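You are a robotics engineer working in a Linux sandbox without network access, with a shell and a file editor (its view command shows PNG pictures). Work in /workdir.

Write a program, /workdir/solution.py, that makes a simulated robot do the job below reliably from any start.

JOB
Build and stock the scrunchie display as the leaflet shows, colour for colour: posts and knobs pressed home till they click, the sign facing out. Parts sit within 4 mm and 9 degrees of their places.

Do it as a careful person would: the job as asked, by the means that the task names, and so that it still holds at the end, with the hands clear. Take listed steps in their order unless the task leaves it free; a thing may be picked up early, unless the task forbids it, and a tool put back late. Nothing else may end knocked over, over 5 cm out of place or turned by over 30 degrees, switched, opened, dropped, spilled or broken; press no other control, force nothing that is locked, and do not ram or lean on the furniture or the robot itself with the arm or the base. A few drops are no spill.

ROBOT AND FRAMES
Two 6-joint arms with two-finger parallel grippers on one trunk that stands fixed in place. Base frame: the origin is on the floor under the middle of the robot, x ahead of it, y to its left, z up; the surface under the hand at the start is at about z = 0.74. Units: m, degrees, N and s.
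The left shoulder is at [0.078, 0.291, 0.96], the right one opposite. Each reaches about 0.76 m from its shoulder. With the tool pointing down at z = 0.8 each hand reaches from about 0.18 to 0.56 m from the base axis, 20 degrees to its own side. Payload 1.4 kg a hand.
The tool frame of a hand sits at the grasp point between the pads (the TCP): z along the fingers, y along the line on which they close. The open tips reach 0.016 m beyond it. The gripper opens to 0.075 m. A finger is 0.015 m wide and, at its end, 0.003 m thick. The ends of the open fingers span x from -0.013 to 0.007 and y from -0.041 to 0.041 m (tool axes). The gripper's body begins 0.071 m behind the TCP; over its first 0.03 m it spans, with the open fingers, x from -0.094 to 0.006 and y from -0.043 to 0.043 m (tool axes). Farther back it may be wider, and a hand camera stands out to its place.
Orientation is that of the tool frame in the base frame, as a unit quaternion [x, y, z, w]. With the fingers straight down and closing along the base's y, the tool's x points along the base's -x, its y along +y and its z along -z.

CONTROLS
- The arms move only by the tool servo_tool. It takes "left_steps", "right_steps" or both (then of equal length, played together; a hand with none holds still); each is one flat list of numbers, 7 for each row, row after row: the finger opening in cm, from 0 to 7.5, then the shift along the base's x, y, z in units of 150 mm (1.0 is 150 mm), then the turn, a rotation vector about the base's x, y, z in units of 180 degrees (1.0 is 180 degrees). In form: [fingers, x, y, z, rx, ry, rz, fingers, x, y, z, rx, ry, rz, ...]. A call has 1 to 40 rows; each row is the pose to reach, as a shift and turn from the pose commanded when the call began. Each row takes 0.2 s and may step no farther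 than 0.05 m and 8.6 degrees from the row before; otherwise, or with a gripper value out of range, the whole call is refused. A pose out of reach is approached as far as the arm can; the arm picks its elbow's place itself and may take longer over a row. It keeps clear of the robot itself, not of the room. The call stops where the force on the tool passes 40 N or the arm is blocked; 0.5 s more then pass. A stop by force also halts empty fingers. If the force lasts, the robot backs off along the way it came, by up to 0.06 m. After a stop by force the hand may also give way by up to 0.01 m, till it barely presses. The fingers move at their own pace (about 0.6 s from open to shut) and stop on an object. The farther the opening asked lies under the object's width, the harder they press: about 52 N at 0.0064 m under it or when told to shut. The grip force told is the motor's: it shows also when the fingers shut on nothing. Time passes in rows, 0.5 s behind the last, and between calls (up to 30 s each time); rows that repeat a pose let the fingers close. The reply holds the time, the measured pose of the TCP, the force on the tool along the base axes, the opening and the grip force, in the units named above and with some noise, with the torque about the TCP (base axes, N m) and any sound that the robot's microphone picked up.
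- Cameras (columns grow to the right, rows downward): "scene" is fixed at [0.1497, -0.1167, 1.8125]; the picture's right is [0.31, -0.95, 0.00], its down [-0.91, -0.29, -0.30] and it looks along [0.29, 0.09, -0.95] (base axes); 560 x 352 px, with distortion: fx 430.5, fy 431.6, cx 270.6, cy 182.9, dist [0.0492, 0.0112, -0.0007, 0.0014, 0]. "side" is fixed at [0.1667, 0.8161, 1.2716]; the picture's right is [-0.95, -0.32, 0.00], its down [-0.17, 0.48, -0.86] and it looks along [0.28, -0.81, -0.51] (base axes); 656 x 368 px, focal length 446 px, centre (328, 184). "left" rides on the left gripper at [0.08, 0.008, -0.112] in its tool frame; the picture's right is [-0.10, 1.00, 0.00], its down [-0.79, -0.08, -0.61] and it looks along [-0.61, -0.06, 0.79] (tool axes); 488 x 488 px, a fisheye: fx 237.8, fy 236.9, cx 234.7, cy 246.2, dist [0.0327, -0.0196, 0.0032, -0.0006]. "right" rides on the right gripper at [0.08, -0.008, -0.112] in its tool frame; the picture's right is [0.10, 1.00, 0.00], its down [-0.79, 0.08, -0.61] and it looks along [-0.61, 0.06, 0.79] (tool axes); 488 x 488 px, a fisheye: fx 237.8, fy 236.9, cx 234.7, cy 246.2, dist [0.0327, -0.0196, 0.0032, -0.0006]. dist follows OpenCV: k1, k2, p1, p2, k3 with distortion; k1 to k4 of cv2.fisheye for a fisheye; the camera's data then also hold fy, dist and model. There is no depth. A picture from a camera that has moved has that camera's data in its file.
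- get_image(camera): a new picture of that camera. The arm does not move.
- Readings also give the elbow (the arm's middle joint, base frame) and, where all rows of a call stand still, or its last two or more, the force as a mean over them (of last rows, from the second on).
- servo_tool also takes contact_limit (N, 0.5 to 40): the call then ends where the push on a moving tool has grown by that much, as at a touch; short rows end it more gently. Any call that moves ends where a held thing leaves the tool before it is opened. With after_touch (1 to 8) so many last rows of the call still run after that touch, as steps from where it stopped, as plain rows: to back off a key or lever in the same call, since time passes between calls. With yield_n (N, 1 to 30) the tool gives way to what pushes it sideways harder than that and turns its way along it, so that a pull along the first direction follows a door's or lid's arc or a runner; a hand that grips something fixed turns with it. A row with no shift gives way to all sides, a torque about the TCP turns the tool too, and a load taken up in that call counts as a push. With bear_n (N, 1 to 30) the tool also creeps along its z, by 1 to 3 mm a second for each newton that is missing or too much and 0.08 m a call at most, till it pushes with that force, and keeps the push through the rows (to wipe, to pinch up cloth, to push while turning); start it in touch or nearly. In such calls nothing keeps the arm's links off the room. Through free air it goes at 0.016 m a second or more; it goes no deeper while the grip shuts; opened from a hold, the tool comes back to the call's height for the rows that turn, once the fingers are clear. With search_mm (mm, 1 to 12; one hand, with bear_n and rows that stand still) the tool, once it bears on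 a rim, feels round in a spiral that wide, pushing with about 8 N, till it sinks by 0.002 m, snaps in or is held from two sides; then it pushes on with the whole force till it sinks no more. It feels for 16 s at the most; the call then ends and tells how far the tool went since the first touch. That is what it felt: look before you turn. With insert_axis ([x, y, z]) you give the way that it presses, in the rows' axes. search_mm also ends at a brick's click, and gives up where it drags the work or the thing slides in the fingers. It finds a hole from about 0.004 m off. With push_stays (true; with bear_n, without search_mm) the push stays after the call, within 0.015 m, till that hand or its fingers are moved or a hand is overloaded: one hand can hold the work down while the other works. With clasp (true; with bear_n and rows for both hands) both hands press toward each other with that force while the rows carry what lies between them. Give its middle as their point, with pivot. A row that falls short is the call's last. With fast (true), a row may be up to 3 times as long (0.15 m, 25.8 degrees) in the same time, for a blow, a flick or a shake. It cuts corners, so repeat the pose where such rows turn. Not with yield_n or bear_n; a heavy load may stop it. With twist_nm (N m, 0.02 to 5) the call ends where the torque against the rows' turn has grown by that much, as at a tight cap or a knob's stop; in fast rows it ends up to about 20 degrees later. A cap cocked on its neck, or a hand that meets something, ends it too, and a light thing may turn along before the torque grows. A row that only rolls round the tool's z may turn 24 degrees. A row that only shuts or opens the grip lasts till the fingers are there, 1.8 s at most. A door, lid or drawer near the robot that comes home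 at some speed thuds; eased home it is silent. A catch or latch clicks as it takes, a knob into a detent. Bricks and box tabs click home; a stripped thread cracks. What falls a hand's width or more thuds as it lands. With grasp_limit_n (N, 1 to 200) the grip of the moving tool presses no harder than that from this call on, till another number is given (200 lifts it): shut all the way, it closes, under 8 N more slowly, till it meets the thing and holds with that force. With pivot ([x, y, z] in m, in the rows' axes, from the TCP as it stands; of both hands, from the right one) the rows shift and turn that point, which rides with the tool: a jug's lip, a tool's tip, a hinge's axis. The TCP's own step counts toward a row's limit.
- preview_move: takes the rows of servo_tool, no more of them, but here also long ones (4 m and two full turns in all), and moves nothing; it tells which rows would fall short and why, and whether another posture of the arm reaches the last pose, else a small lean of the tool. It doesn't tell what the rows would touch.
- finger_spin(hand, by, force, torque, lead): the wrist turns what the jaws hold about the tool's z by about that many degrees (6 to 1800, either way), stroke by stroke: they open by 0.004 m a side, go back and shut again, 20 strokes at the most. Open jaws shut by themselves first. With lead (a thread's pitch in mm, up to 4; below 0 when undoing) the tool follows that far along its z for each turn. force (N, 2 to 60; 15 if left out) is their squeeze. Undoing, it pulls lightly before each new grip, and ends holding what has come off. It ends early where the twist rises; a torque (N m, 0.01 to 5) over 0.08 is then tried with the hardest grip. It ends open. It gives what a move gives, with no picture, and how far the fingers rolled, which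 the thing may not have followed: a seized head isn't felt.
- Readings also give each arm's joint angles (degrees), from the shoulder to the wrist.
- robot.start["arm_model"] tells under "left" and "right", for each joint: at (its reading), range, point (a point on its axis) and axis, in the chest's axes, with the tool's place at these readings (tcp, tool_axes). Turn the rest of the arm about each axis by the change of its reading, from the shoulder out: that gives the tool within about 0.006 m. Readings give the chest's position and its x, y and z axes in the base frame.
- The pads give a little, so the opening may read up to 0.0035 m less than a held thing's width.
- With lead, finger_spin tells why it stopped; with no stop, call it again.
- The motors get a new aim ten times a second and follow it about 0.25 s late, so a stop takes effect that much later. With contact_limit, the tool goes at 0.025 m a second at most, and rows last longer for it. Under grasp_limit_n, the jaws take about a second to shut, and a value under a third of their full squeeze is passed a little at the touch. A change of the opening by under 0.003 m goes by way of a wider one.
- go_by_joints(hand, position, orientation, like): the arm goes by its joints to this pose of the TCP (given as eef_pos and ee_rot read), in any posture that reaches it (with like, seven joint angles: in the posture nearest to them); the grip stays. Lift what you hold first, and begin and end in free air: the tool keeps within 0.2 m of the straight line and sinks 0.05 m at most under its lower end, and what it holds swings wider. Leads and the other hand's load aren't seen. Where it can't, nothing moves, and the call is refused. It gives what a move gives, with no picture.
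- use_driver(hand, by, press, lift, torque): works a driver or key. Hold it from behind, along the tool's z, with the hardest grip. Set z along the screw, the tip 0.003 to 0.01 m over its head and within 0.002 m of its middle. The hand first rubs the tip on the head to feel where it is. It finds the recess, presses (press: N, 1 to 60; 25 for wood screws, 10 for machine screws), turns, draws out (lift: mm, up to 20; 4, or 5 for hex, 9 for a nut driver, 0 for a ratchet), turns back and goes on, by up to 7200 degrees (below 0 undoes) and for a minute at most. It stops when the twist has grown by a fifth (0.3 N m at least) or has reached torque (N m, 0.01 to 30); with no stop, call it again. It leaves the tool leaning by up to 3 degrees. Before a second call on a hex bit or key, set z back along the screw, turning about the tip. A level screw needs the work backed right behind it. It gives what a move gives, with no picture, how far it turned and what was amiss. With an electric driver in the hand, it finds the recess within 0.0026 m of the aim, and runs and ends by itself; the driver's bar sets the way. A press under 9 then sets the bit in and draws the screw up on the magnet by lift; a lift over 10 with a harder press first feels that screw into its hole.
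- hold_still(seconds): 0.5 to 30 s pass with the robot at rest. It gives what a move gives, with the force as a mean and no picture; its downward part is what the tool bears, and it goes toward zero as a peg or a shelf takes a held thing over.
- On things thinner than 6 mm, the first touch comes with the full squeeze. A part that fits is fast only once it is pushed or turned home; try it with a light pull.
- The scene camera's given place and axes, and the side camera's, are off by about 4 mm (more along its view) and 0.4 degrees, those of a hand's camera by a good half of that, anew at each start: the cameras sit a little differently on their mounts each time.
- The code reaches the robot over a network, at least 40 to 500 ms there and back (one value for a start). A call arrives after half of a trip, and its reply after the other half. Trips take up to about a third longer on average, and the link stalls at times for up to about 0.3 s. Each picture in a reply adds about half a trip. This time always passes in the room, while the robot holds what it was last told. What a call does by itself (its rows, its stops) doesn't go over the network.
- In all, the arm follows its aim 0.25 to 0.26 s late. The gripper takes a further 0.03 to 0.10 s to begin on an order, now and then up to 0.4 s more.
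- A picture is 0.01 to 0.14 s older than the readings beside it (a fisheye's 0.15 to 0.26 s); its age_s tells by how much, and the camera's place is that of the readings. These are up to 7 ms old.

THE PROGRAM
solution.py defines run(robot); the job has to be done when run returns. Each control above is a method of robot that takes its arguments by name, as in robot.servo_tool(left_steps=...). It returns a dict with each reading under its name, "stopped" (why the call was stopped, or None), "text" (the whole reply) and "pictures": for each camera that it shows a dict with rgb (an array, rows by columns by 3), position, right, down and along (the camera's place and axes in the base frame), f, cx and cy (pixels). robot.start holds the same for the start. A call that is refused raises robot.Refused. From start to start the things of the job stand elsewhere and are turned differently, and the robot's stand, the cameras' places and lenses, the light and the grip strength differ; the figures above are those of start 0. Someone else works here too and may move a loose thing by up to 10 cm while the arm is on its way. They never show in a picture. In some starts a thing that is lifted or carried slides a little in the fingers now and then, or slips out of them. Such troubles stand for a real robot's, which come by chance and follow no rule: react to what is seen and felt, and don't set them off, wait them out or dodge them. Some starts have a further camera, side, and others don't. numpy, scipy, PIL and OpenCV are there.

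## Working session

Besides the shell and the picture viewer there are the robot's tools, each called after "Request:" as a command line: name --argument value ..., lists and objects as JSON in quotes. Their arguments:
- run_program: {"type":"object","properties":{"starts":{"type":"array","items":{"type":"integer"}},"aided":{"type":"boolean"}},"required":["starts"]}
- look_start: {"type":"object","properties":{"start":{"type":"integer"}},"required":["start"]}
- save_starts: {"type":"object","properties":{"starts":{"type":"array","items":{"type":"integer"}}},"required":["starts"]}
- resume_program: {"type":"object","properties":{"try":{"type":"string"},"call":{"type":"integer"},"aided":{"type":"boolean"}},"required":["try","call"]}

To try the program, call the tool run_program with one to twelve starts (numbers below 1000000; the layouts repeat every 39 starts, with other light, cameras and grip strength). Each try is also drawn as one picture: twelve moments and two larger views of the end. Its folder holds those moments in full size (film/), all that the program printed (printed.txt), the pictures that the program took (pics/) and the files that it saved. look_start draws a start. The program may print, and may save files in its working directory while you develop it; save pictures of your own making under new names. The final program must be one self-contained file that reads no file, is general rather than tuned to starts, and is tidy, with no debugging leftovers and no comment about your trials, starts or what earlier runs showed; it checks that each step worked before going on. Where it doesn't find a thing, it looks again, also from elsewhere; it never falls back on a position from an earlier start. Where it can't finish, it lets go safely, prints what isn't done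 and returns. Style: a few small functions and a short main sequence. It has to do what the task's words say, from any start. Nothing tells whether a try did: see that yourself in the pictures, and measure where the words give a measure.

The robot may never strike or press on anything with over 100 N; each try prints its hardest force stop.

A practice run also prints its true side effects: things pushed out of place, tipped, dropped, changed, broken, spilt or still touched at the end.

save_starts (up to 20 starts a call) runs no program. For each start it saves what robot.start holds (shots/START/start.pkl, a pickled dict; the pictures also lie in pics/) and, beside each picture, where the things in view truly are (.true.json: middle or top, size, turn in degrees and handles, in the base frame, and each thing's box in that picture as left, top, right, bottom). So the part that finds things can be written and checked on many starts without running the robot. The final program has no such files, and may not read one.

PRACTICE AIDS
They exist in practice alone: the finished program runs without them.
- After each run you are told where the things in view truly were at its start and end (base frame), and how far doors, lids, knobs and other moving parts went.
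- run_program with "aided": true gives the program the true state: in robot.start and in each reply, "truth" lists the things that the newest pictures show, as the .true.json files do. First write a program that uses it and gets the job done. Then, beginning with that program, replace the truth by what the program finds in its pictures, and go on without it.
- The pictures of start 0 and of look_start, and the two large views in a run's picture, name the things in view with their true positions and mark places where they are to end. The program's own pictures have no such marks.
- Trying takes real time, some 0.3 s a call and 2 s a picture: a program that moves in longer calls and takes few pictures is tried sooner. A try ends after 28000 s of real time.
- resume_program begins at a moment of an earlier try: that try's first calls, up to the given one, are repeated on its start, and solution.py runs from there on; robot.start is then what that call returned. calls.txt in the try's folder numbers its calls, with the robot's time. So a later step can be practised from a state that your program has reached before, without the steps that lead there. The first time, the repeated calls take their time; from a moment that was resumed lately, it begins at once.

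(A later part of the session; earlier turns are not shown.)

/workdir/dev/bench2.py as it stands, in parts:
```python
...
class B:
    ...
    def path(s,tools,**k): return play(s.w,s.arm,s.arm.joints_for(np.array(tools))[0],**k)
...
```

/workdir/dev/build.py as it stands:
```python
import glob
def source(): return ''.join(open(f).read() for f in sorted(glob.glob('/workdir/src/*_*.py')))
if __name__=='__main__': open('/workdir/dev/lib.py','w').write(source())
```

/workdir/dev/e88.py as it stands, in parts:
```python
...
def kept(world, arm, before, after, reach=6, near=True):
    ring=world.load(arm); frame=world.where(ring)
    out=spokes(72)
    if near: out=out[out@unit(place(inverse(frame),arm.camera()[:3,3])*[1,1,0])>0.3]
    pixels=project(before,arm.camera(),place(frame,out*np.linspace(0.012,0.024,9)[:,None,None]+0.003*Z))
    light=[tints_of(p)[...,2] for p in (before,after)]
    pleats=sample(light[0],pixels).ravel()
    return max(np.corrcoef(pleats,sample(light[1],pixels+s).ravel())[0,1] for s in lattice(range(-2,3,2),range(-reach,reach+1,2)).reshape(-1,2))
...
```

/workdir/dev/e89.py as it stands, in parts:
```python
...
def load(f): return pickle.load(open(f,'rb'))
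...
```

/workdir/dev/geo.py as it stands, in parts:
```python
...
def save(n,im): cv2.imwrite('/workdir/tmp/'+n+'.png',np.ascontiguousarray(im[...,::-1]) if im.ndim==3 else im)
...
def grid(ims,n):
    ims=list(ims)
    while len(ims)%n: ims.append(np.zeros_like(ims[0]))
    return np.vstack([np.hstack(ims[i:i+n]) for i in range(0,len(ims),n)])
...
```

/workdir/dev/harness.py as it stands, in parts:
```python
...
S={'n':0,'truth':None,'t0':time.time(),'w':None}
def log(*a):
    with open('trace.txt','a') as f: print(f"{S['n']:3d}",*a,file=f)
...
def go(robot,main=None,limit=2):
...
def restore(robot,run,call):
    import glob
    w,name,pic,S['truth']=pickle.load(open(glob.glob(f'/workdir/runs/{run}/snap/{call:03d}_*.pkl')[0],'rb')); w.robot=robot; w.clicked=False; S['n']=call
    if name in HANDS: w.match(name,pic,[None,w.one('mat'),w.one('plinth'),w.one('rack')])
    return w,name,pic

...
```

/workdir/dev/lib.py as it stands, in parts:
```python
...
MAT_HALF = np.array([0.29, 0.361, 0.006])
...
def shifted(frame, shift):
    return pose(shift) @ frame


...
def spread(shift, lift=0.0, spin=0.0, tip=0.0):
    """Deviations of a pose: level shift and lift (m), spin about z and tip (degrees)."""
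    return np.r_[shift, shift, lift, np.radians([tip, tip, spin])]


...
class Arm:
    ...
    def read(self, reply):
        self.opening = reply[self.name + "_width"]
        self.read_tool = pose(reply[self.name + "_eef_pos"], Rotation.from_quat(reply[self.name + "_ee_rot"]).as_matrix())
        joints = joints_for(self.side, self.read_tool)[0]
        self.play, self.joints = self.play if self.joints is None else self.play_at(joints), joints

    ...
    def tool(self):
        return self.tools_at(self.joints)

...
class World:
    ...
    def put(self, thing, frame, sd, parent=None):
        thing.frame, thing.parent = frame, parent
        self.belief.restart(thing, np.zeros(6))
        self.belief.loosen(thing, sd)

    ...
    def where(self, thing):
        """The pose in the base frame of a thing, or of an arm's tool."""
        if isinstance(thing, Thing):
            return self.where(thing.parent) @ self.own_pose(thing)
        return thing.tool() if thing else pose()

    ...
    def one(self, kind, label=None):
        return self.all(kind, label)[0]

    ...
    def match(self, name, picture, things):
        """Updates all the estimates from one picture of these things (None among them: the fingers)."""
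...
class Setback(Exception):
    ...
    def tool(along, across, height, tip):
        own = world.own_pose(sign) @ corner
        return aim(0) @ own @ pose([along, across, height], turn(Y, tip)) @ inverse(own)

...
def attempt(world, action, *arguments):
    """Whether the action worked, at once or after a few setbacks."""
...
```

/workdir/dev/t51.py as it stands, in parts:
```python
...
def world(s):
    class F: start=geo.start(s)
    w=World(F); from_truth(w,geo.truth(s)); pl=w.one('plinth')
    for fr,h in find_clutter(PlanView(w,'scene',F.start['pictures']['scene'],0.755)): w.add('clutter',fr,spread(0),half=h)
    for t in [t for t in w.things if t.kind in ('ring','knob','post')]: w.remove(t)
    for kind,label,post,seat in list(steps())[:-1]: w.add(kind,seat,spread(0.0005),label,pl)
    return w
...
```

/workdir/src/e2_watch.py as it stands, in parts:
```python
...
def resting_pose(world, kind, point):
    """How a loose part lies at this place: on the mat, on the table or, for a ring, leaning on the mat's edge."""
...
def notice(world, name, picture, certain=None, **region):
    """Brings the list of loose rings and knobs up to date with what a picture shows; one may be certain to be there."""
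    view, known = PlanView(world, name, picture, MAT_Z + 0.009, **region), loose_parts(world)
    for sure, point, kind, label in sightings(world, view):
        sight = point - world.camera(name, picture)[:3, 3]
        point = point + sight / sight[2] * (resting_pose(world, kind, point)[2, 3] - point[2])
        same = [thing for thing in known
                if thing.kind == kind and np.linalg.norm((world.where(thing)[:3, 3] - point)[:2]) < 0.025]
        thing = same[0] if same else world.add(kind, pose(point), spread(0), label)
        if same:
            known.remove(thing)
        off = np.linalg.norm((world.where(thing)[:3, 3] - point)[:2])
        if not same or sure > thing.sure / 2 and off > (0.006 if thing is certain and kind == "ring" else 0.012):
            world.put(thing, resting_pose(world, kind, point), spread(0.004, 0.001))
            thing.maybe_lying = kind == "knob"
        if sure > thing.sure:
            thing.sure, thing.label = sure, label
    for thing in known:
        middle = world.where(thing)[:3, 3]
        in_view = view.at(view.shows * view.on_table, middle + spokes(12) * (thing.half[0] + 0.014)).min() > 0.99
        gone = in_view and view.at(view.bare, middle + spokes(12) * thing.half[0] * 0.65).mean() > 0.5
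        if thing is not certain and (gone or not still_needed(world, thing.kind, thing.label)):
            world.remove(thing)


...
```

```bash
cd /workdir; export OMP_NUM_THREADS=1; python - <<'E'
p='src/e2_watch.py'; s=open(p).read()
old=s[s.index("        off = np.linalg.norm((world.where(thing)[:3, 3] - point)[:2])\n"):s.index("            thing.maybe_lying = kind")]
new='''        if thing is certain and kind == "ring":  # shadows mislead its outline as much as this sighting
            point, leeway = (point + world.where(thing)[:3, 3]) / 2, 0.003
        else:
            leeway = 0.012
        if not same or sure > thing.sure / 2 and np.linalg.norm((world.where(thing)[:3, 3] - point)[:2]) > leeway:
            world.put(thing, resting_pose(world, kind, point), spread(0.004, 0.001))
'''
open(p,'w').write(s.replace(old,new))
E
cd dev; python build.py; (python e89.py 053_start261 050_start246 051_start247 031_start24 > ../tmp/v1.txt 2>&1 &) ; python e89.py 051_start264 049_start250 051_start255 > ../tmp/v2.txt 2>&1; sleep 5; cat ../tmp/v1.txt ../tmp/v2.txt | cut -c1-120; cd ../runs; grep -c "slipped" 0[2-5]*/printed.txt | grep -v ":0"; cat 0[3-5]*/printed.txt | grep -o "Setback.*" | cut -c1-60 | sort | uniq -c | sort -rn | head -30
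```

```text
053_start261 173 green z0.750 el32 hover   0.1 0.79 A  -4.7 0.75 | sighting  -3.5 B   0.3 0.75 | rematch  -1.4 0.79 C  -
050_start246 167 green z0.762 el36 hover  -1.1 0.76 A   0.8 0.74 | sighting   2.0 B  -1.0 0.74 | rematch   0.1 0.78 C   
050_start246 260 cream z0.762 el49 hover  -0.9 0.80 A   0.4 0.76 | sighting   2.5 B  -0.8 0.76 | rematch  -0.0 0.79 C  -
051_start247 168 green z0.762 el36 hover  -2.5 0.75 A  -1.0 0.73 | sighting   0.6 B  -2.3 0.72 | rematch  -1.2 0.75 C  -
031_start24 265 green z0.762 el47 hover  -9.7 0.64 A  -3.2 0.82 | sighting  -5.0 B  -8.8 0.63 | rematch  -3.7 0.80 C  -3
051_start264 265 cream z0.762 el51 hover  -0.8 0.68 A  -0.8 0.66 | sighting   3.7 B  -1.0 0.66 | rematch  -0.8 0.62 C  -
051_start264 299 green z0.762 el33 hover  -2.6 0.68 A  -3.6 0.70 | sighting   0.8 B  -2.9 0.62 | rematch  -1.1 0.69 C  -
049_start250 265 green z0.760 el54 hover   6.5 0.76 A   6.4 0.73 | sighting   3.3 B   6.7 0.73 | rematch   6.0 0.75 C   
053_start261/printed.txt:1
     16 Setback: the post does not go in
     10 Setback: no free way for the arm
      7 Setback: things have moved about the knob
      6 Setback: the plinth is not where it was
      6 Setback: no such ring is to be seen
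      5 Setback: the sign is not down in its place
      4 Setback: no such knob is to be seen
      3 Setback: things have moved about the ring
      3 Setback: the sign is out of reach
      3 Setback: no such sign is to be seen
      2 Setback: the knob is not where it was
      2 Setback: the knob does not go in
      2 Setback: the fingers have missed the sign
      1 Setback: the ring is not where it was
      1 Setback: the part is not in the hand as it should be
      1 Setback: the part has slipped out of the fingers
      1 Setback: the left arm has not arrived
      1 Setback: the left arm does not get there
      1 Setback: the knob has not stayed in its place
      1 Setback: the fingers have missed the knob
```

```bash
cd /workdir; export OMP_NUM_THREADS=1; python - <<'E'
p='src/e2_watch.py'; s=open(p).read()
old=s[s.index('        if thing is certain and kind == "ring":  # shadows'):s.index("            thing.maybe_lying = kind")]
new='''        believed = world.where(thing)[:3, 3]
        off = np.linalg.norm((believed - point)[:2]) * (sure > thing.sure / 2)
        if thing is certain and kind == "ring" and off > 0.006:  # shadows mislead its outline as much as this sighting
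            world.put(thing, resting_pose(world, kind, (point + believed) / 2), spread(0.004, 0.001))
            world.match(name, picture, [thing])
        elif not same or off > 0.012:
            world.put(thing, resting_pose(world, kind, point), spread(0.004, 0.001))
'''
open(p,'w').write(s.replace(old,new))
E
cd dev; python build.py; diff lib.py ../bak/sol_052.py; python e89.py 053_start261 | cut -c1-90
cat > ../solution.py <<'E'
import sys; sys.path.insert(0,'/workdir/dev')
import harness, lib
from harness import *
def main(r):
    w,name,pic=restore(r,'053_start261',189); arm=w.arms['left']; arm.read(r.start); arm.command=arm.read_tool
    ring=w.load(arm); ring.frame=shifted(ring.frame,-0.006*arm.tool()[0,:3])
    steps=list(lib.steps())
    for step in steps[4:5]: lib.attempt(w,lib.fit,*step)
def run(robot):
    f=lib.has_swung
    def g(w,arm,a,b):
        o=f(w,arm,a,b); import e88; log('SWUNG',o,e88.kept(w,arm,a,b,8)); return o
    lib.has_swung=g
    harness.go(robot,main,3)
E
```

```text
1204,1209c1204,1205
<         believed = world.where(thing)[:3, 3]
<         off = np.linalg.norm((believed - point)[:2]) * (sure > thing.sure / 2)
<         if thing is certain and kind == "ring" and off > 0.006:  # shadows mislead its outline as much as this sighting
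<             world.put(thing, resting_pose(world, kind, (point + believed) / 2), spread(0.004, 0.001))
<             world.match(name, picture, [thing])
<         elif not same or off > 0.012:
---
>         off = np.linalg.norm((world.where(thing)[:3, 3] - point)[:2])
>         if not same or sure > thing.sure / 2 and off > (0.006 if thing is certain and kind == "ring" else 0.012):
1444d1439
<     return picture
1513,1522d1507
< def has_swung(world, arm, before, after):
<     """Whether the pleats on the near side of the held ring have left their place in the hand's picture."""
<     ring, out = world.where(world.load(arm)), spokes(72)
<     out = out[out @ unit(place(inverse(ring), arm.camera()[:3, 3]) * [1, 1, 0]) > 0.3]
<     pixels = project(before, arm.camera(), place(ring, out * np.linspace(0.012, 0.024, 9)[:, None, None] + 0.003 * Z))
<     pleats, light = sample(tints_of(before)[..., 2], pixels).ravel(), tints_of(after)[..., 2]
<     return all(np.corrcoef(pleats, sample(light, pixels + shift).ravel())[0, 1] < 0.5
<                for shift in product(range(-2, 3, 2), range(-8, 9, 2)))
< 
< 
1524c1509
<     """Lowers a ring over its post. One that meets the post's top swings in the fingers, and would be pushed out of them."""
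---
>     """Lowers a ring over its post. One that has missed the post is pushed out of its pose in the fingers."""
1526c1511
<     before = look_at_load(world, arm)
---
>     look_at_load(world, arm)
1528,1530d1512
<     glide(world, arm, aim(rise - 0.011), step=0.005)
<     if has_swung(world, arm, before, picture_from(world, arm.name)):
<         raise Setback("the ring has met the top of its post")
053_start261 173 green z0.750 el32 hover   1.3 0.79 A   0.1 0.75 | sighting  -0.2 B   1.5 
```

Request:
resume_program --try "053_start261" --call 159 --aided true

```text
start 261: the program ran to its end; ended at 295 s after 15 calls; force stops 0; side effects: sample is still touched; picture: runs/057_start261/film.png
truly, at the start (base frame, m): display plinth middle [0.386, 0.106, 0.766], turned 178.0 degrees; pink sample scrunchie middle [0.258, 0.434, 0.757], turned -71.0 degrees; green sample scrunchie middle [0.598, -0.228, 0.762], turned 133.0 degrees; green sample scrunchie middle [0.451, 0.477, 0.75], turned 76.0 degrees; cream sample scrunchie middle [0.288, -0.152, 0.762], turned -6.0 degrees; pink sample scrunchie middle [0.407, 0.285, 0.762], turned 150.0 degrees; gold sample scrunchie middle [0.438, -0.284, 0.762], turned 83.0 degrees; gold sample scrunchie middle [0.519, 0.384, 0.762], turned 83.0 degrees; green sample scrunchie middle [0.348, -0.331, 0.75], turned 100.0 degrees; cream sample scrunchie middle [0.512, 0.229, 0.762], turned 96.0 degrees; name sign middle [0.564, -0.059, 0.778], turned -89.0 degrees; short post middle [0.562, 0.106, 0.79], turned -89.0 degrees; post knob middle [0.473, -0.058, 0.764], turned -51.0 degrees; tall post middle [0.562, 0.046, 0.81], turned -89.0 degrees; post knob middle [0.276, -0.037, 0.764],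 turned 74.0 degrees; medium post middle [0.561, 0.166, 0.8], turned -89.0 degrees
truly, at the end (base frame, m): display plinth middle [0.386, 0.106, 0.766], turned 178.0 degrees; pink sample scrunchie middle [0.464, 0.087, 0.79], turned 175.0 degrees; green sample scrunchie middle [0.598, -0.228, 0.762], turned 133.0 degrees; green sample scrunchie middle [0.206, 0.499, 0.976], turned 94.0 degrees; cream sample scrunchie middle [0.288, -0.152, 0.762], turned -6.0 degrees; pink sample scrunchie middle [0.407, 0.285, 0.762], turned 150.0 degrees; gold sample scrunchie middle [0.438, -0.284, 0.762], turned 83.0 degrees; gold sample scrunchie middle [0.519, 0.384, 0.762], turned 83.0 degrees; green sample scrunchie middle [0.348, -0.331, 0.75], turned 100.0 degrees; cream sample scrunchie middle [0.512, 0.229, 0.762], turned 96.0 degrees; name sign middle [0.564, -0.059, 0.778], turned -89.0 degrees; short post middle [0.465, 0.087, 0.798], turned -111.0 degrees; post knob middle [0.473, -0.058, 0.764], turned -51.0 degrees; tall post middle [0.385, 0.09, 0.818], turned -92.0 degrees; post knob middle [0.276, -0.037, 0.764], turned 74.0 degrees; medium post middle [0.305, 0.093, 0.808], turned -123.0 degrees
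199 Setback: the ring has met the top of its post
Traceback (most recent call last):
  File "/workdir/dev/harness.py", line 81, in go
    try: (main or lib.run)(Spy(robot))
         ~~~~~~~~~~~~~~~~~^^^^^^^^^^^^
  File "solution.py", line 8, in main
    for step in steps[4:5]: lib.attempt(w,lib.fit,*step)
                            ~~~~~~~~~~~^^^^^^^^^^^^^^^^^
  File "/workdir/dev/lib.py", line 1743, in attempt
    recover(world)
    ~~~~~~~^^^^^^^
  File "/workdir/dev/lib.py", line 1734, in recover
    put_aside(world, arm)
    ~~~~~~~~~^^^^^^^^^^^^
  File "/workdir/dev/lib.py", line 1661, in put_aside
    set_down(world, arm, min(spots, key=lambda spot: put_options(world, arm, part, spot, 0.025, hold)[1].min()))
                         ~~~^^^^^^^^^^^^^^^^^^^^^^^^^^^^^^^^^^^^^^^^^^^^^^^^^^^^^^^^^^^^^^^^^^^^^^^^^^^^^^^^^^^
ValueError: min() iterable argument is empty
calls 204 real 38
```

```bash
cd /workdir; cp dev/lib.py solution.py; r=$(ls -d runs/* | tail -1); echo $r; cut -c1-170 $r/trace.txt | grep -v "mat 0" | tail -50
```

```text
runs/057_start261
192     left  rin 0.73/0.8 [ 1.1 -0.3  0.2][ 0.4  0.5 -0. ] err [-11.3   2.2   2.6] tilt 1/1
192     left  rin 0.81/0.8 [ 0.6 -0.1  1.4][ 3.8  5.7 -0.1] err [-11.7   2.4   3.8] tilt 1/6
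195     left  rin 0.82/0.8 [ 0.4 -0.  -0.2][ 0.1  0.3 -0. ] err [-11.4   2.9   2.8] tilt 8/1
195     left  rin 0.84/0.8 [ 0.3 -0.1 -0.2][0.3 1.  0. ] err [-11.4   2.8   2.8] tilt 8/1
199 SWUNG True 0.2662628469996083
199 PRINT Setback: the ring has met the top of its post
202   MISS travel [ 2. -2.  6.] j [-52.  -6. 108.  68.  90.  -7.] dj [ 0.3 -0.9 -0.6  0.5 -0.4  0.5] F [0.4, -0.7, -0.7]
204 sightings ['gold 1.78 0.516,0.384', 'gold 1.57 0.432,-0.288', 'green 1.28 0.596,-0.232', 'pink 0.90 0.404,0.286', 'knob 0.85 0.470,-0.060', 'knob 0.84 0.474,-0.196', 
```

```bash
cd /workdir; python - <<'E'
p='dev/harness.py'; s=open(p).read()
s=s.replace("w.clicked=False; S['n']=call\n","w.clicked=False; S['n']=call; w.one('mat').half=MAT_HALF\n")
open(p,'w').write(s)
E
cp runs/057_start261/solution.py solution.py
```

```text
(no output)
```

Request:
resume_program --try "053_start261" --call 159 --aided true

```text
start 261: the program ran to its end; ended at 390 s after 72 calls; force stops 0; side effects: none; picture: runs/058_start261/film.png
truly, at the start (base frame, m): display plinth middle [0.386, 0.106, 0.766], turned 178.0 degrees; pink sample scrunchie middle [0.258, 0.434, 0.757], turned -71.0 degrees; green sample scrunchie middle [0.598, -0.228, 0.762], turned 133.0 degrees; green sample scrunchie middle [0.451, 0.477, 0.75], turned 76.0 degrees; cream sample scrunchie middle [0.288, -0.152, 0.762], turned -6.0 degrees; pink sample scrunchie middle [0.407, 0.285, 0.762], turned 150.0 degrees; gold sample scrunchie middle [0.438, -0.284, 0.762], turned 83.0 degrees; gold sample scrunchie middle [0.519, 0.384, 0.762], turned 83.0 degrees; green sample scrunchie middle [0.348, -0.331, 0.75], turned 100.0 degrees; cream sample scrunchie middle [0.512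, 0.229, 0.762], turned 96.0 degrees; name sign middle [0.564, -0.059, 0.778], turned -89.0 degrees; short post middle [0.562, 0.106, 0.79], turned -89.0 degrees; post knob middle [0.473, -0.058, 0.764], turned -51.0 degrees; tall post middle [0.562, 0.046, 0.81], turned -89.0 degrees; post knob middle [0.276, -0.037, 0.764], turned 74.0 degrees; medium post middle [0.561, 0.166, 0.8], turned -89.0 degrees
truly, at the end (base frame, m): display plinth middle [0.386, 0.106, 0.766], turned 178.0 degrees; pink sample scrunchie middle [0.464, 0.087, 0.79], turned 175.0 degrees; green sample scrunchie middle [0.598, -0.228, 0.762], turned 133.0 degrees; green sample scrunchie middle [0.417, 0.372, 0.762], turned 46.0 degrees; cream sample scrunchie middle [0.288, -0.152, 0.762], turned -6.0 degrees; pink sample scrunchie middle [0.407, 0.285, 0.762], turned 150.0 degrees; gold sample scrunchie middle [0.438, -0.284, 0.762], turned 83.0 degrees; gold sample scrunchie middle [0.519, 0.384, 0.762], turned 83.0 degrees; green sample scrunchie middle [0.348, -0.331, 0.75], turned 100.0 degrees; cream sample scrunchie middle [0.512, 0.229, 0.762], turned 96.0 degrees; name sign middle [0.564, -0.059, 0.778], turned -89.0 degrees; short post middle [0.465, 0.087, 0.798], turned -111.0 degrees; post knob middle [0.473, -0.058, 0.764], turned -51.0 degrees; tall post middle [0.385, 0.09, 0.818], turned -92.0 degrees; post knob middle [0.276, -0.037, 0.764], turned 74.0 degrees; medium post middle [0.305, 0.093, 0.808], turned -123.0 degrees
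199 Setback: the ring has met the top of its post
241 Setback: the ring has missed its post
261 Setback: the ring has not stayed in its place
calls 261 real 186
```

```bash
cd /workdir; cp dev/lib.py solution.py; r=$(ls -d runs/* | tail -1); echo $r; cut -c1-170 $r/trace.txt | grep -v "mat 0" | tail -40; cd dev; python - <<E
from geo import *
import os
F=[f for f in sorted(glob.glob('/workdir/$r/pics/*.png')) if 'scene' not in f][:12]
ims=[]
for f in F:
    im=cv2.resize(cv2.imread(f)[90:370,100:380,::-1],(300,300))[::-1,::-1].copy(); cv2.putText(im,os.path.basename(f),(5,20),0,0.6,(255,0,0),2); ims.append(im)
save('a',grid(ims,6))
E
```

```text
runs/058_start261
192     left  rin 0.73/0.8 [ 1.1 -0.4  0.2][ 0.4  0.5 -0. ] err [-11.3   3.1   3. ] tilt 1/1
192     left  rin 0.81/0.8 [ 0.6 -0.1  1.4][ 3.9  5.8 -0.1] err [-11.7   3.3   4.2] tilt 1/6
195     left  rin 0.84/0.8 [ 0.3  0.  -0.2][0.1 0.3 0. ] err [-11.7   3.1   2. ] tilt 8/1
195     left  rin 0.84/0.8 [ 0.3 -0.  -0.2][0.2 0.7 0. ] err [-11.7   3.    2. ] tilt 8/1
199 SWUNG True 0.26112055860659494
199 PRINT Setback: the ring has met the top of its post
202   MISS travel [ 2. -2.  6.] j [-52.  -6. 109.  68.  90.  -7.] dj [ 0.3 -1.  -0.5  0.4 -0.4  0.6] F [0.2, -1.4, -1.3]
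204 sightings ['gold 1.77 0.516,0.384', 'gold 1.57 0.432,-0.288', 'green 1.28 0.596,-0.232', 'pink 0.90 0.404,0.286', 'knob 0.85 0.470,-0.060', 'knob 0.84 0.474,-0.196', 
207     left  rin 0.54/0.8 [ 0.5  0.1 -0.2][ 0.2  1.9 -0.1] err [-9.7 -3.   1.5] tilt 25/1
207     left  rin 0.67/0.9 [ 0.4 -0.1  1.8][-1.9 12.4 -0.2] err [-9.8 -3.1  3.5] tilt 25/12
213     left  rin 0.78/1.0 [2.  1.3 0.3][ 0.  -0.3 -0. ] err [-14.   -1.9  -0. ] tilt 0/0
213 plan_move ring green at [0.428 0.374 0.762] cost 6.5 left tilt 30 direct
216     left  rin 0.83/1.0 [ 7.7 -0.2 -0.2][0.1 0.1 0. ] err [-6.4 -2.1 -0.2] tilt 0/0
216 sightings ['green 1.39 0.442,0.376', 'pink 1.01 0.400,0.282']
217   MISS take [ 4. -1.  5.] j [-10.  25. 124.   2.  91.  -1.] dj [ 0.  -0.8  0.  -0.3 -0.4  0.1] F [-1.5, 0.0, 0.2]
219     left  rin 0.81/1.0 [-0. -0. -0.][0.1 0.2 0. ] err [-6.5 -2.1 -0.3] tilt 0/0
222   MISS arrive [ 4. -1.  6.] j [-10.  29. 125.  -2.  91.  -2.] dj [-0.  -0.9 -0.1  0.1 -0.5  0. ] F [-1.3, -0.3, 3.4]
223   MISS arrive [ 6. -1.  7.] j [-10.  29. 126.  -4.  91.  -2.] dj [-0.  -1.2  0.3 -0.8 -0.8 -0.1] F [-1.9, 0.5, 6.2]
224   servo left {'grasp_limit_n': 8} stopped  heard None w 0.0521 F [-1.2, 0.4, 3.3] []
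227     left  rin 0.73/0.8 [ 0.2 -0.4 -0.6][0.  0.5 0. ] err [-5.6 -1.6 -1.2] tilt 1/0
227     left  rin 0.77/0.8 [ 0.1 -0.4 -0.7][-0.4  4.2 -0. ] err [-5.7 -1.6 -1.3] tilt 1/3
228   MISS travel [ 2. -1.  7.] j [ 33.  10. 112.  28.  91.  -1.] dj [-0.4 -0.7 -0.5  0.2 -0.7  0.1] F [-0.3, 1.0, 0.2]
230     left  rin 0.81/0.8 [-0.1 -0.3  0.1][ 0.1 -0.   0. ] err [-6.8 -2.1 -0.4] tilt 2/1
230     left  rin 0.80/0.8 [-0.2 -0.5  0.2][ 0.6  0.7 -0. ] err [-6.9 -2.2 -0.3] tilt 2/0
233     left  rin 0.81/0.8 [ 0.  -0.1  0. ][0.1 0.1 0. ] err [-7.1 -2.   0.1] tilt 1/1
233     left  rin 0.82/0.8 [-0.  -0.1 -0.1][ 1.1  1.4 -0. ] err [-7.2 -2.   0. ] tilt 1/1
237 SWUNG False 0.9957330892806495
239   MISS arrive [12. -9. 13.] j [ 33.  22. 123.   3.  91.  -1.] dj [-0.4 -1.1 -0.7 -1.8 -1.3 -0.1] F [0.0, 0.5, 1.3]
241     left  rin 0.29/0.5 [-0.1 -0.   0.2][-0.2 -0.  -0. ] err [  1.7  -8.  -30.4] tilt 13/2
241     left  rin 0.33/0.5 [-0.1 -0.3  1.9][ 0.4  0.9 -0. ] err [  1.7  -8.3 -28.7] tilt 13/1
241 PRINT Setback: the ring has missed its post
244   MISS travel [ 4. -1.  7.] j [-52.  -5. 107.  69.  90.  -7.] dj [ 0.4 -0.5 -1.1  0.7 -0.4  0.6] F [0.0, 0.5, -0.7]
246 sightings ['gold 1.77 0.516,0.382', 'gold 1.55 0.432,-0.290', 'green 1.30 0.594,-0.232', 'pink 0.91 0.402,0.286', 'knob 0.84 0.468,-0.062', 'knob 0.84 0.472,-0.198', 
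249     left  rin 0.31/0.8 [ 0.1 -0.1  0.2][-0.2 -0.2 -0. ] err [  4.9  -1.2 -29.4] tilt 14/1
249     left  rin 0.31/0.8 [ 0.  -0.3  0.1][ 0.1 -2.6 -0. ] err [  4.9  -1.4 -29.5] tilt 14/4
255     left  rin 0.48/1.0 [2.9 1.7 0.5][ 0.1 -0.4 -0. ] err [9.8 1.1 0.2] tilt 0/0
256   MISS travel [ 3. -2.  6.] j [-10.  25.  88.  67.  92.  30.] dj [ 0.4 -0.6 -0.6  0.3  0.   0.5] F [-0.6, 0.5, -0.2]
258     left  rin 0.46/1.0 [-2.4  1.3 -0. ][ 0.  0. -0.] err [ 4.5  0.7 -0.3] tilt 0/0
261     left  rin 0.43/1.0 [-2.   0.  -0.1][ 0.1  0.1 -0. ] err [ 4.9 -0.6 -0.4] tilt 0/0
261 PRINT Setback: the ring has not stayed in its place
```

View /workdir/tmp/a.png

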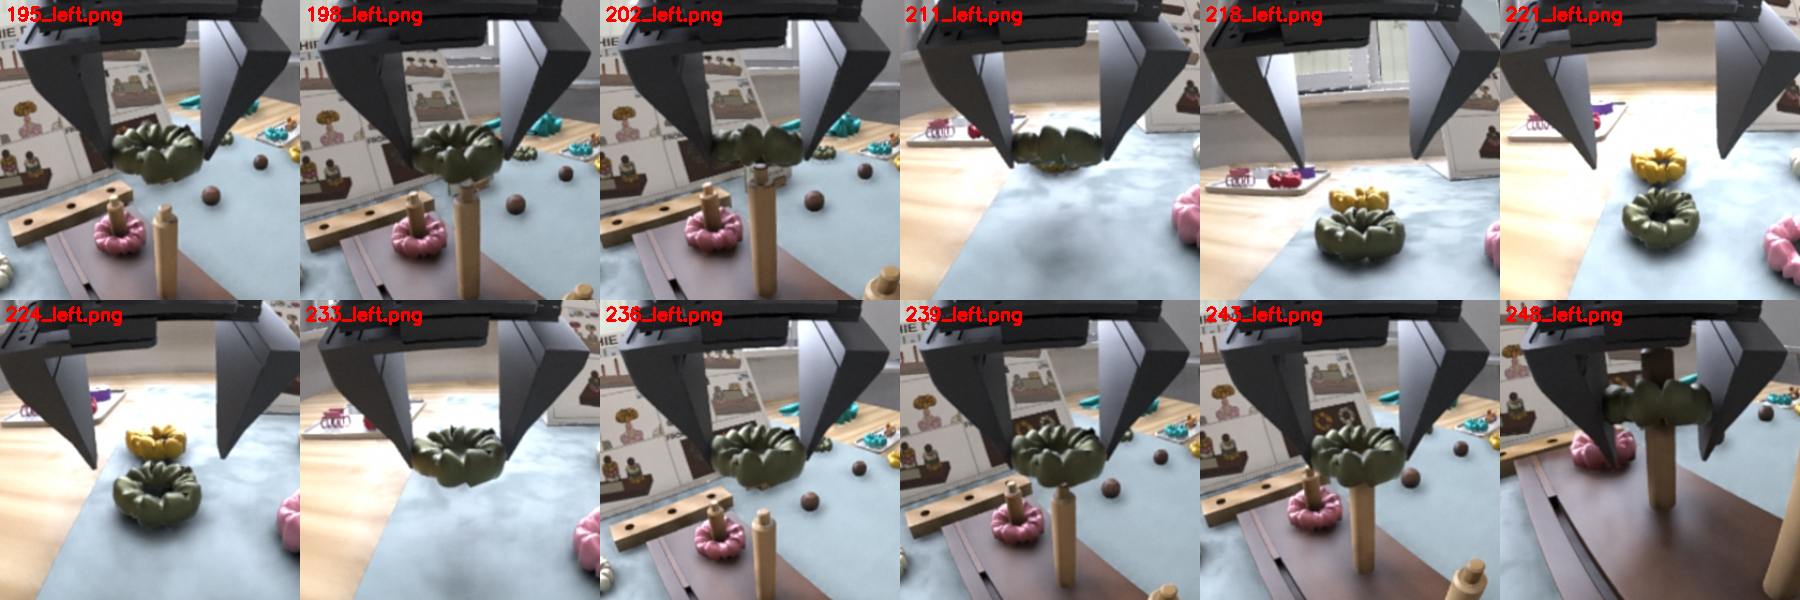

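```bash
cd /workdir; cmp solution.py dev/lib.py && echo same; cp solution.py bak/sol_v3.py; wc -l solution.py src/*; cat src/f_job.py
```

```text
same
  1771 solution.py
   180 src/a_geom.py
   181 src/b_vision.py
   265 src/c_world.py
   216 src/d1_plan.py
   152 src/d2_find.py
   159 src/e1_move.py
   225 src/e2_watch.py
   393 src/f_job.py
  3542 total


# ---------------------------------------------------------------- the job

STACKS = {"short": ("pink", "green"), "tall": ("green", "cream", "pink", "gold"), "medium": ("gold", "green", "cream")}


def steps():
    """The leaflet's steps in order: the kind of part, its label, the post it belongs to and its seat on the plinth."""
    def on(post, height):
        return pose([HOLE_X[post], HOLE_Y, PLINTH_HALF[2] + height])

    yield from (("post", post, post, on(post, 0)) for post in STACKS)
    yield from (("ring", stack[layer], post, on(post, (2 * layer + 1) * RING_HALF))
                for layer in range(4) for post, stack in STACKS.items() if layer < len(stack))
    yield from (("knob", None, post, on(post, POST_LENGTH[post] - TENON - PEG + KNOB_HALF)) for post in STACKS)
    yield "sign", None, None, pose([0, SLOT_Y, PLINTH_HALF[2] + SIGN_HALF[2] - SIGN_SUNK])


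GRIPPED = np.r_[0.0008, 0.0006, 0.0008, np.radians([0.7, 0.7, 0.7])]
STANDING = np.r_[0.004, 0.001, 0.005, np.radians([1, 4, 0.5])]
SEEN = 0.55
# The passes of a nose that feels for its place (mm): how far short of it each begins, seen from the camera, how far aside,
# and how far the arm goes forward. Much of that way is taken up by the soft wrist.
PASSES = [(4, 0, 20), (2, 0, 28), (0, 0, 24), (2, -1.6, 28), (2, 1.6, 28), (-2, 0, 24), (6, 0, 24), (-0.5, -1.4, 24),
          (-0.5, 1.4, 24), (3, -3, 28), (3, 3, 28), (4.5, -1.2, 26), (4.5, 1.2, 26), (-3, -1.2, 24), (-3, 1.2, 24)]
# Where the sign's corner feels for the slot (mm across it), and how far and how high it is then drawn along the slot.
TAPS = [0, 0, 0.6, 1.2, -0.5, -1, 0.3, 0.9, 1.8, 2.4, -0.4, -1.4, -2, -2.6, 0.4, 1.4, 3.2, -0.2, -1.7, -3.2]
DRAWS = [(11, 3), (18, 6), (24, 4.5)]


def entry(kind, post, seat):
    """How far above its seat a part is just clear of what it goes into or over."""
    if kind == "ring":
        return PLINTH_HALF[2] + POST_LENGTH[post] - TENON + RING_HALF - seat[2, 3]
    return {"post": TENON, "knob": PEG, "sign": SIGN_SUNK}[kind]


def grips(arm, part):
    """Whether the fingers are as far apart as the part is wide."""
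    return abs(arm.opening - WIDTH[part.kind]) < 0.003 + 0.07 * WIDTH[part.kind]


def still_held(world, arm):
    """A part that is gone from the fingers has to be found anew."""
    if world.load(arm) and not grips(arm, world.load(arm)):
        world.remove(world.load(arm))
    return world.load(arm) is not None


def look_at_load(world, arm):
    """Makes sure that the part is still held, and sees how it lies in the fingers. That it has slid down in them,
    or a ring has swung, is believed where this explains the picture clearly better."""
    if not still_held(world, arm):
        raise Setback("the part has slipped out of the fingers")
    picture, part, belief, fits = look(world, arm), world.load(arm), world.belief, []
    slid = np.vstack([np.diag(GRIPPED), np.r_[0.005 * arm.tool()[2, :3], 0, 0, 0],
                      np.r_[0, 0, 0, 0.09 * Y * (part.kind == "ring")]])
    before = belief.mean, belief.covariance
    for sd, doubt in ((GRIPPED / 2, 0), (slid, 0.06)):
        belief.mean, belief.covariance = (array.copy() for array in before)
        belief.loosen(part, sd)
        world.match(arm.name, picture, [part])
        fits.append((part.support - doubt, belief.mean, belief.covariance))
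    part.support, belief.mean, belief.covariance = max(fits, key=lambda fit: fit[0])
    return picture


def look_at_sign(world, arm, sd):
    """Looks at the face of the standing sign, which may be off by sd in its own axes."""
    sign = world.one("sign")
    world.belief.loosen(sign, np.diag(sd) @ np.kron(np.eye(2), world.own_pose(sign)[:3, :3].T))
    look_from(world, arm, face_view(world, arm, sign), sign)


def take(world, move):
    """Looks closely at a part, grips it and lifts it."""
    part, arm = move.thing, move.arm

    def aim(height):
        return shifted(world.where(part) @ move.turn @ move.hold, height * Z)

    make_room(world, arm)
    if part.kind == "sign":
        look_at_sign(world, arm, np.r_[0.008, np.zeros(5)])
    planned, arm.grip = world.where(part), OPENING[part.kind]
    world.grasps_tried.append(aim(0))
    blind = behind_stand(part.corners(planned), aim(0.022) @ arm.mount).mean() > 0.4
    travel(world, arm, vantage(world, arm, planned[:3, 3], 0.85) if blind else aim(HOVER))
    world.belief.loosen(part, spread(0.001 if part.parent else 0.003))
    picture = look(world, arm, part)
    notice(world, arm.name, picture, part if part.support > SEEN else None, centre=planned[:2, 3], half=(0.14, 0.14))
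    if part not in world.things or apart(world.where(part), planned) > 0.015 or \
            gaps(world, arm, arm.joints_for(aim(0)[None])[0], OPENING[part.kind]).min() < -0.004:
        raise Setback(f"things have moved about the {part.kind}")
    if blind:
        travel(world, arm, aim(HOVER))
    glide(world, arm, aim(0.022))
    look(world, arm, *[part] * (not blind))
    if part.support < SEEN - 0.1:
        if part in loose_parts(world):
            world.remove(part)
        raise Setback(f"the {part.kind} is not where it was")
    glide(world, arm, aim(0.018), aim(0), step=0.005)
    arrive(world, arm, aim(0))
    set_grip(world, arm, 0, grasp_limit_n=SQUEEZE[part.kind])
    if not grips(arm, part):
        raise Setback(f"the fingers have missed the {part.kind}")
    frame = inverse(arm.tool()) @ world.where(part) @ move.turn
    frame[1, 3] = 0
    world.put(part, frame, GRIPPED, arm)
    glide(world, arm, shifted(arm.tool(), 0.035 * Z), step=0.007)
    if part.kind == "sign":
        set_grip(world, arm, 0, grasp_limit_n=45)
    look_at_load(world, arm)


def bring(world, arm, goal, rise):
    """Carries the held part to just over rise above its goal (a function).
    Returns a function that gives the tool's pose for each height of the part, and the height at which to let go."""
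    part = world.load(arm)
    tools, costs = put_options(world, arm, part, goal(), rise + 0.02, inverse(world.own_pose(part))[None])
    if not np.isfinite(costs.min()):
        raise Setback(f"the hand cannot get the {part.kind} to its place")
    spin = inverse(goal()) @ tools[costs.argmin(), 0] @ world.own_pose(part)

    def aim(height):
        return shifted(goal() @ pose(rotation=spin[:3, :3]) @ inverse(world.own_pose(part)), height * Z)

    travel(world, arm, aim(rise + 0.022))
    look_at_load(world, arm)
    return aim, spin[2, 3]


def has_swung(world, arm, before, after):
    """Whether the pleats on the near side of the held ring have left their place in the hand's picture."""
    ring, out = world.where(world.load(arm)), spokes(72)
    out = out[out @ unit(place(inverse(ring), arm.camera()[:3, 3]) * [1, 1, 0]) > 0.3]
    pixels = project(before, arm.camera(), place(ring, out * np.linspace(0.012, 0.024, 9)[:, None, None] + 0.003 * Z))
    pleats, light = sample(tints_of(before)[..., 2], pixels).ravel(), tints_of(after)[..., 2]
    return all(np.corrcoef(pleats, sample(light, pixels + shift).ravel())[0, 1] < 0.5
               for shift in product(range(-2, 3, 2), range(-8, 9, 2)))


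def thread(world, arm, aim, rise, release):
    """Lowers a ring over its post. One that meets the post's top swings in the fingers, and would be pushed out of them."""
    glide(world, arm, aim(rise + 0.006), step=0.008)
    before = look_at_load(world, arm)
    arrive(world, arm, aim(rise + 0.004), 0.002)
    glide(world, arm, aim(rise - 0.011), step=0.005)
    if has_swung(world, arm, before, picture_from(world, arm.name)):
        raise Setback("the ring has met the top of its post")
    glide(world, arm, aim(release + 0.002), step=0.006)
    arrive(world, arm, aim(release + 0.001), tries=1)
    look_at_load(world, arm)
    if world.load(arm).support < 0.45:
        raise Setback("the ring has missed its post")


def push_in(world, arm, aim, rise):
    """Sets the nose of a post or knob down just short of its place, feels forward till it sinks in and presses it till
    it clicks. Pressing on the rim would turn the part in the fingers."""
    part, ready, rim, misses, world.clicked = world.load(arm), rise + 0.005, rise, 0, False
    target = forward(arm.side, arm.joints_for(aim(ready))[0])[0]

    def nose(tool):
        return tool @ world.own_pose(part) @ pose(-NOSE[part.kind] * Z)

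    def left_to_go():
        return (nose(arm.tool()) - nose(aim(0)))[:3, 3]

    for _ in PASSES:
        short, aside, stroke = np.array(PASSES[misses]) / 1000
        for tries in range(3):
            come_down(world, arm, target, 0.01)
            if tries == 0:
                look_at_load(world, arm)
            away = unit((nose(arm.tool()) - arm.camera())[:3, 3] * [1, 1, 0])
            miss = twist_between(shifted(nose(aim(ready)), aside * np.cross(Z, away) - short * away), nose(arm.tool()))
            if np.linalg.norm(miss * [1, 1, 0.2, 0.02, 0.02, 0]) < 0.0008:
                break
            target = nudged(nose(target), -0.7 * miss) @ inverse(nose(pose()))
        feel_forward(world, arm, target, nose(pose())[:3, 3], stroke * away)
        if world.clicked:
            return relax(world, arm)
        rim = max(rim, left_to_go()[2])
        for force in (17, 28):
            if left_to_go()[2] > rim - 0.0043 or np.linalg.norm(left_to_go()[:2]) > 0.008:
                misses += 1
                break
            bear_down(world, arm, left_to_go()[2], force)
            if world.clicked:
                return
    raise Setback(f"the {part.kind} does not go in")


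def touch_down(world, arm, tool):
    """Stands the held part on the surface that it should meet at this tool pose, and so learns how far it sticks out."""
    part = world.load(arm)
    glide(world, arm, shifted(tool, 0.006 * Z), shifted(tool, -(0.011 if part.kind == "sign" else 0.002) * Z), step=0.004)
    relax(world, arm)
    if part.kind == "sign":
        part.frame = shifted(part.frame, ((tool - arm.tool())[2, 3] - 0.001) * tool[2, :3])


def slot_in(world, arm, aim, rise):
    """Feels for the slot with a corner of the tipped sign, draws that corner to the slot's end and lowers the rest.
    Where the slot is not found, the sign is stood in front of it, to be gripped anew."""
    sign = world.load(arm)
    corner = low_corner(inverse(world.own_pose(sign))[None])[0]

    def tool(along, across, height, tip):
        own = world.own_pose(sign) @ corner
        return aim(0) @ own @ pose([along, across, height], turn(Y, tip)) @ inverse(own)

    def corner_place():
        return (inverse(aim(0) @ world.own_pose(sign) @ corner) @ world.where(sign) @ corner)[:3, 3]

    def lower(across):
        for pull, height in np.array(DRAWS) / 1000:
            glide(world, arm, tool(-0.006, across, height, SIGN_TIP), tool(pull, across, height, SIGN_TIP),
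                  tool(pull - 0.002, across, 0, 0), tool(0.002, across, -0.004, 0), step=pull / 5)
            if (world.where(sign) - aim(0) @ world.own_pose(sign))[2, 3] < 0.0023:
                return

    front = -0.01 * corner[1, 1]
    touch_down(world, arm, tool(0, front, rise, 0))
    glide(world, arm, tool(0, front, rise + 0.008, 0), tool(-0.007, 0, rise + 0.006, SIGN_TIP), step=0.008)
    look_at_load(world, arm)
    target = forward(arm.side, arm.joints_for(tool(-0.007, 0, rise - 0.006, SIGN_TIP))[0])[0]
    for next_across in np.array(TAPS) / 1000:
        come_down(world, arm, target, 0.015)
        _, across, height = corner_place()
        if height < rise - 0.0042:
            return lower(across)
        target = shifted(target, 0.8 * (next_across - across) * (world.where(sign) @ corner)[:3, 1] * [1, 1, 0])
    glide(world, arm, tool(0, 0, rise + 0.008, SIGN_TIP))
    touch_down(world, arm, tool(0, front, rise, 0))


def let_go(world, arm, frame, parent, rise):
    """Opens the fingers, draws the hand back and sees that the part has stayed in its place."""
    part, own, leeway = world.load(arm), inverse(world.where(parent)) @ frame, 0.005 if parent else 0.01
    world.put(part, inverse(world.where(parent)) @ world.where(part), spread(0), parent)
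    halted, felt_height = arm.halted, (world.own_pose(part) - own)[2, 3]
    set_grip(world, arm, min(WIDEST, arm.opening + 0.012))
    if halted:
        arm.command = arm.read_tool  # only the freed hand shows where a stop has left the command
    glide(world, arm, shifted(arm.tool(), rise * Z))
    if part.kind == "sign":
        look_at_sign(world, arm, STANDING)
        raised = np.max((part.corners(world.own_pose(part)) - part.corners(own))[:, 2])
        stuck = parent is not None and raised > 0.003 and raised + felt_height > 0.0075
        world.put(part, shifted(world.own_pose(part), (stuck * SIGN_SUNK - raised) * Z), spread(0.001, 0, 0.5), parent)
        if stuck or part.support < 0.4:
            world.put(part, world.where(part), spread(0.001, 0, 0.5))
            raise Setback("the sign is not down in its place")
        return
    for swing in (None, 30, -30):
        if swing:
            travel(world, arm, vantage(world, arm, frame[:3, 3], 0.91, swing))
        world.put(part, own, spread(leeway / 4, 0.0008, 1, 1), parent)
        look(world, arm, part)
        if part.support > SEEN and apart(world.own_pose(part), own) < leeway:
            return
    world.remove(part)
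    raise Setback(f"the {part.kind} has not stayed in its place")


def set_down(world, arm, spot):
    aim, _ = bring(world, arm, lambda: spot, 0.005)
    touch_down(world, arm, aim(0))
    let_go(world, arm, spot, None, 0.04)


def put_aside(world, arm):
    """Sets the held part down on the mat, wherever that is easiest."""
    part = world.load(arm)
    spots = [pose(spot, rotation) for spot in free_spots(world, part, np.array([0.38, 0.15 * arm.side, MAT_Z]))
             for rotation in ways_to_rest(part, pose())]
    hold = inverse(world.own_pose(part))[None]
    part.maybe_lying = part.kind == "knob"
    set_down(world, arm, min(spots, key=lambda spot: put_options(world, arm, part, spot, 0.025, hold)[1].min()))


def search(world, kind, label):
    """The parts of this sort that are still to be fitted; where none is known, the cameras look for one."""
    pictures = views(world)
    while not (parts := [part for part in world.all(kind, label) if not part.fitted]):
        view = next(pictures, None)
        if not view:
            raise Setback(f"no such {kind} is to be seen")
        notice(world, *view)
    return sorted(parts, key=lambda part: -part.sure)[:still_needed(world, kind, label)]


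def fetch(world, kind, label, goal, rise):
    """Gets a part into a hand that can bring it to its goal, by way of stops on the mat where these are needed."""
    for _ in range(8):
        parts = search(world, kind, label)
        for knob in [part for part in parts if part.maybe_lying]:
            look_round(world, knob)
        fallen = [part for part in parts if tip_of(part, world.where(part))]
        if fallen:
            spot = free_spots(world, fallen[0], world.where(fallen[0])[:3, 3] * [0, 0.5, 1] + 0.38 * X)[0]
            move = plan_move(world, fallen[:1], pose(spot), 0.025)
        else:
            move = plan_move(world, parts, goal, rise + 0.02)
        if not np.isfinite(move.cost):
            break
        take(world, move)
        if move.goal is goal:
            return move.arm
        set_down(world, move.arm, move.goal)
        move.thing.maybe_lying = bool(fallen)
    raise Setback(f"the {kind} is out of reach")


def fit(world, kind, label, post, seat):
    """One step of the leaflet."""
    plinth, rise = world.one("plinth"), entry(kind, post, seat)

    def goal():
        return world.where(plinth) @ seat

    arm = next((arm for arm in world.arms.values() if world.load(arm)), None) or fetch(world, kind, label, goal(), rise)
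    aim, release = bring(world, arm, goal, rise)
    if plinth.support < 0.3:  # it has been moved, or its edges show too faintly from here
        if not survey(world):
            raise Setback("the plinth is not to be seen")
        aim, release = bring(world, arm, goal, rise)
    if kind == "ring":
        thread(world, arm, aim, rise, release)
    else:
        (slot_in if kind == "sign" else push_in)(world, arm, aim, rise)
        world.belief.loosen(plinth, spread(0.0003, 0, 0.1))
    let_go(world, arm, goal(), plinth, max(rise + 0.012 - release, 0.04))


def lift_hands(world):
    for arm in world.arms.values():
        if not parked(arm):
            stay(world, arm, 3)
            if not still_held(world, arm):
                set_grip(world, arm, min(WIDEST, arm.opening + 0.012))
            lift_clear(world, arm)


def recover(world):
    """Lifts the hands clear, looks over the table again and frees the hands of what they can pick up again."""
    lift_hands(world)
    if world.all("rack"):
        survey(world)
    for arm in world.arms.values():
        if world.load(arm) and world.load(arm).kind != "post":
            put_aside(world, arm)


def attempt(world, action, *arguments):
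    """Whether the action worked, at once or after a few setbacks."""
    world.grasps_tried.clear()
    for failures in range(6):
        try:
            if failures:
                recover(world)
            action(world, *arguments)
            return True
        except (Setback, world.robot.Refused) as reason:
            print("Setback:", reason)
    return False


def prepare(world):
    find_fixtures(world)
    get_bearings(world)


def withdraw(world):
    """Leaves on the mat what is still held, and takes both hands out of the way."""
    for arm in world.arms.values():
        if world.load(arm):
            put_aside(world, arm)
        park(world, arm)


def run(robot):
    world, undone = World(robot), list(steps())
    if attempt(world, prepare):
        while undone and attempt(world, fit, *undone[0]):
            undone.pop(0)
    attempt(world, withdraw)
    for kind, label, post, _ in undone:
        print("Not done:", *filter(None, (label, kind)), *(["for the", post, "post"] if kind in ("ring", "knob") else []))
```

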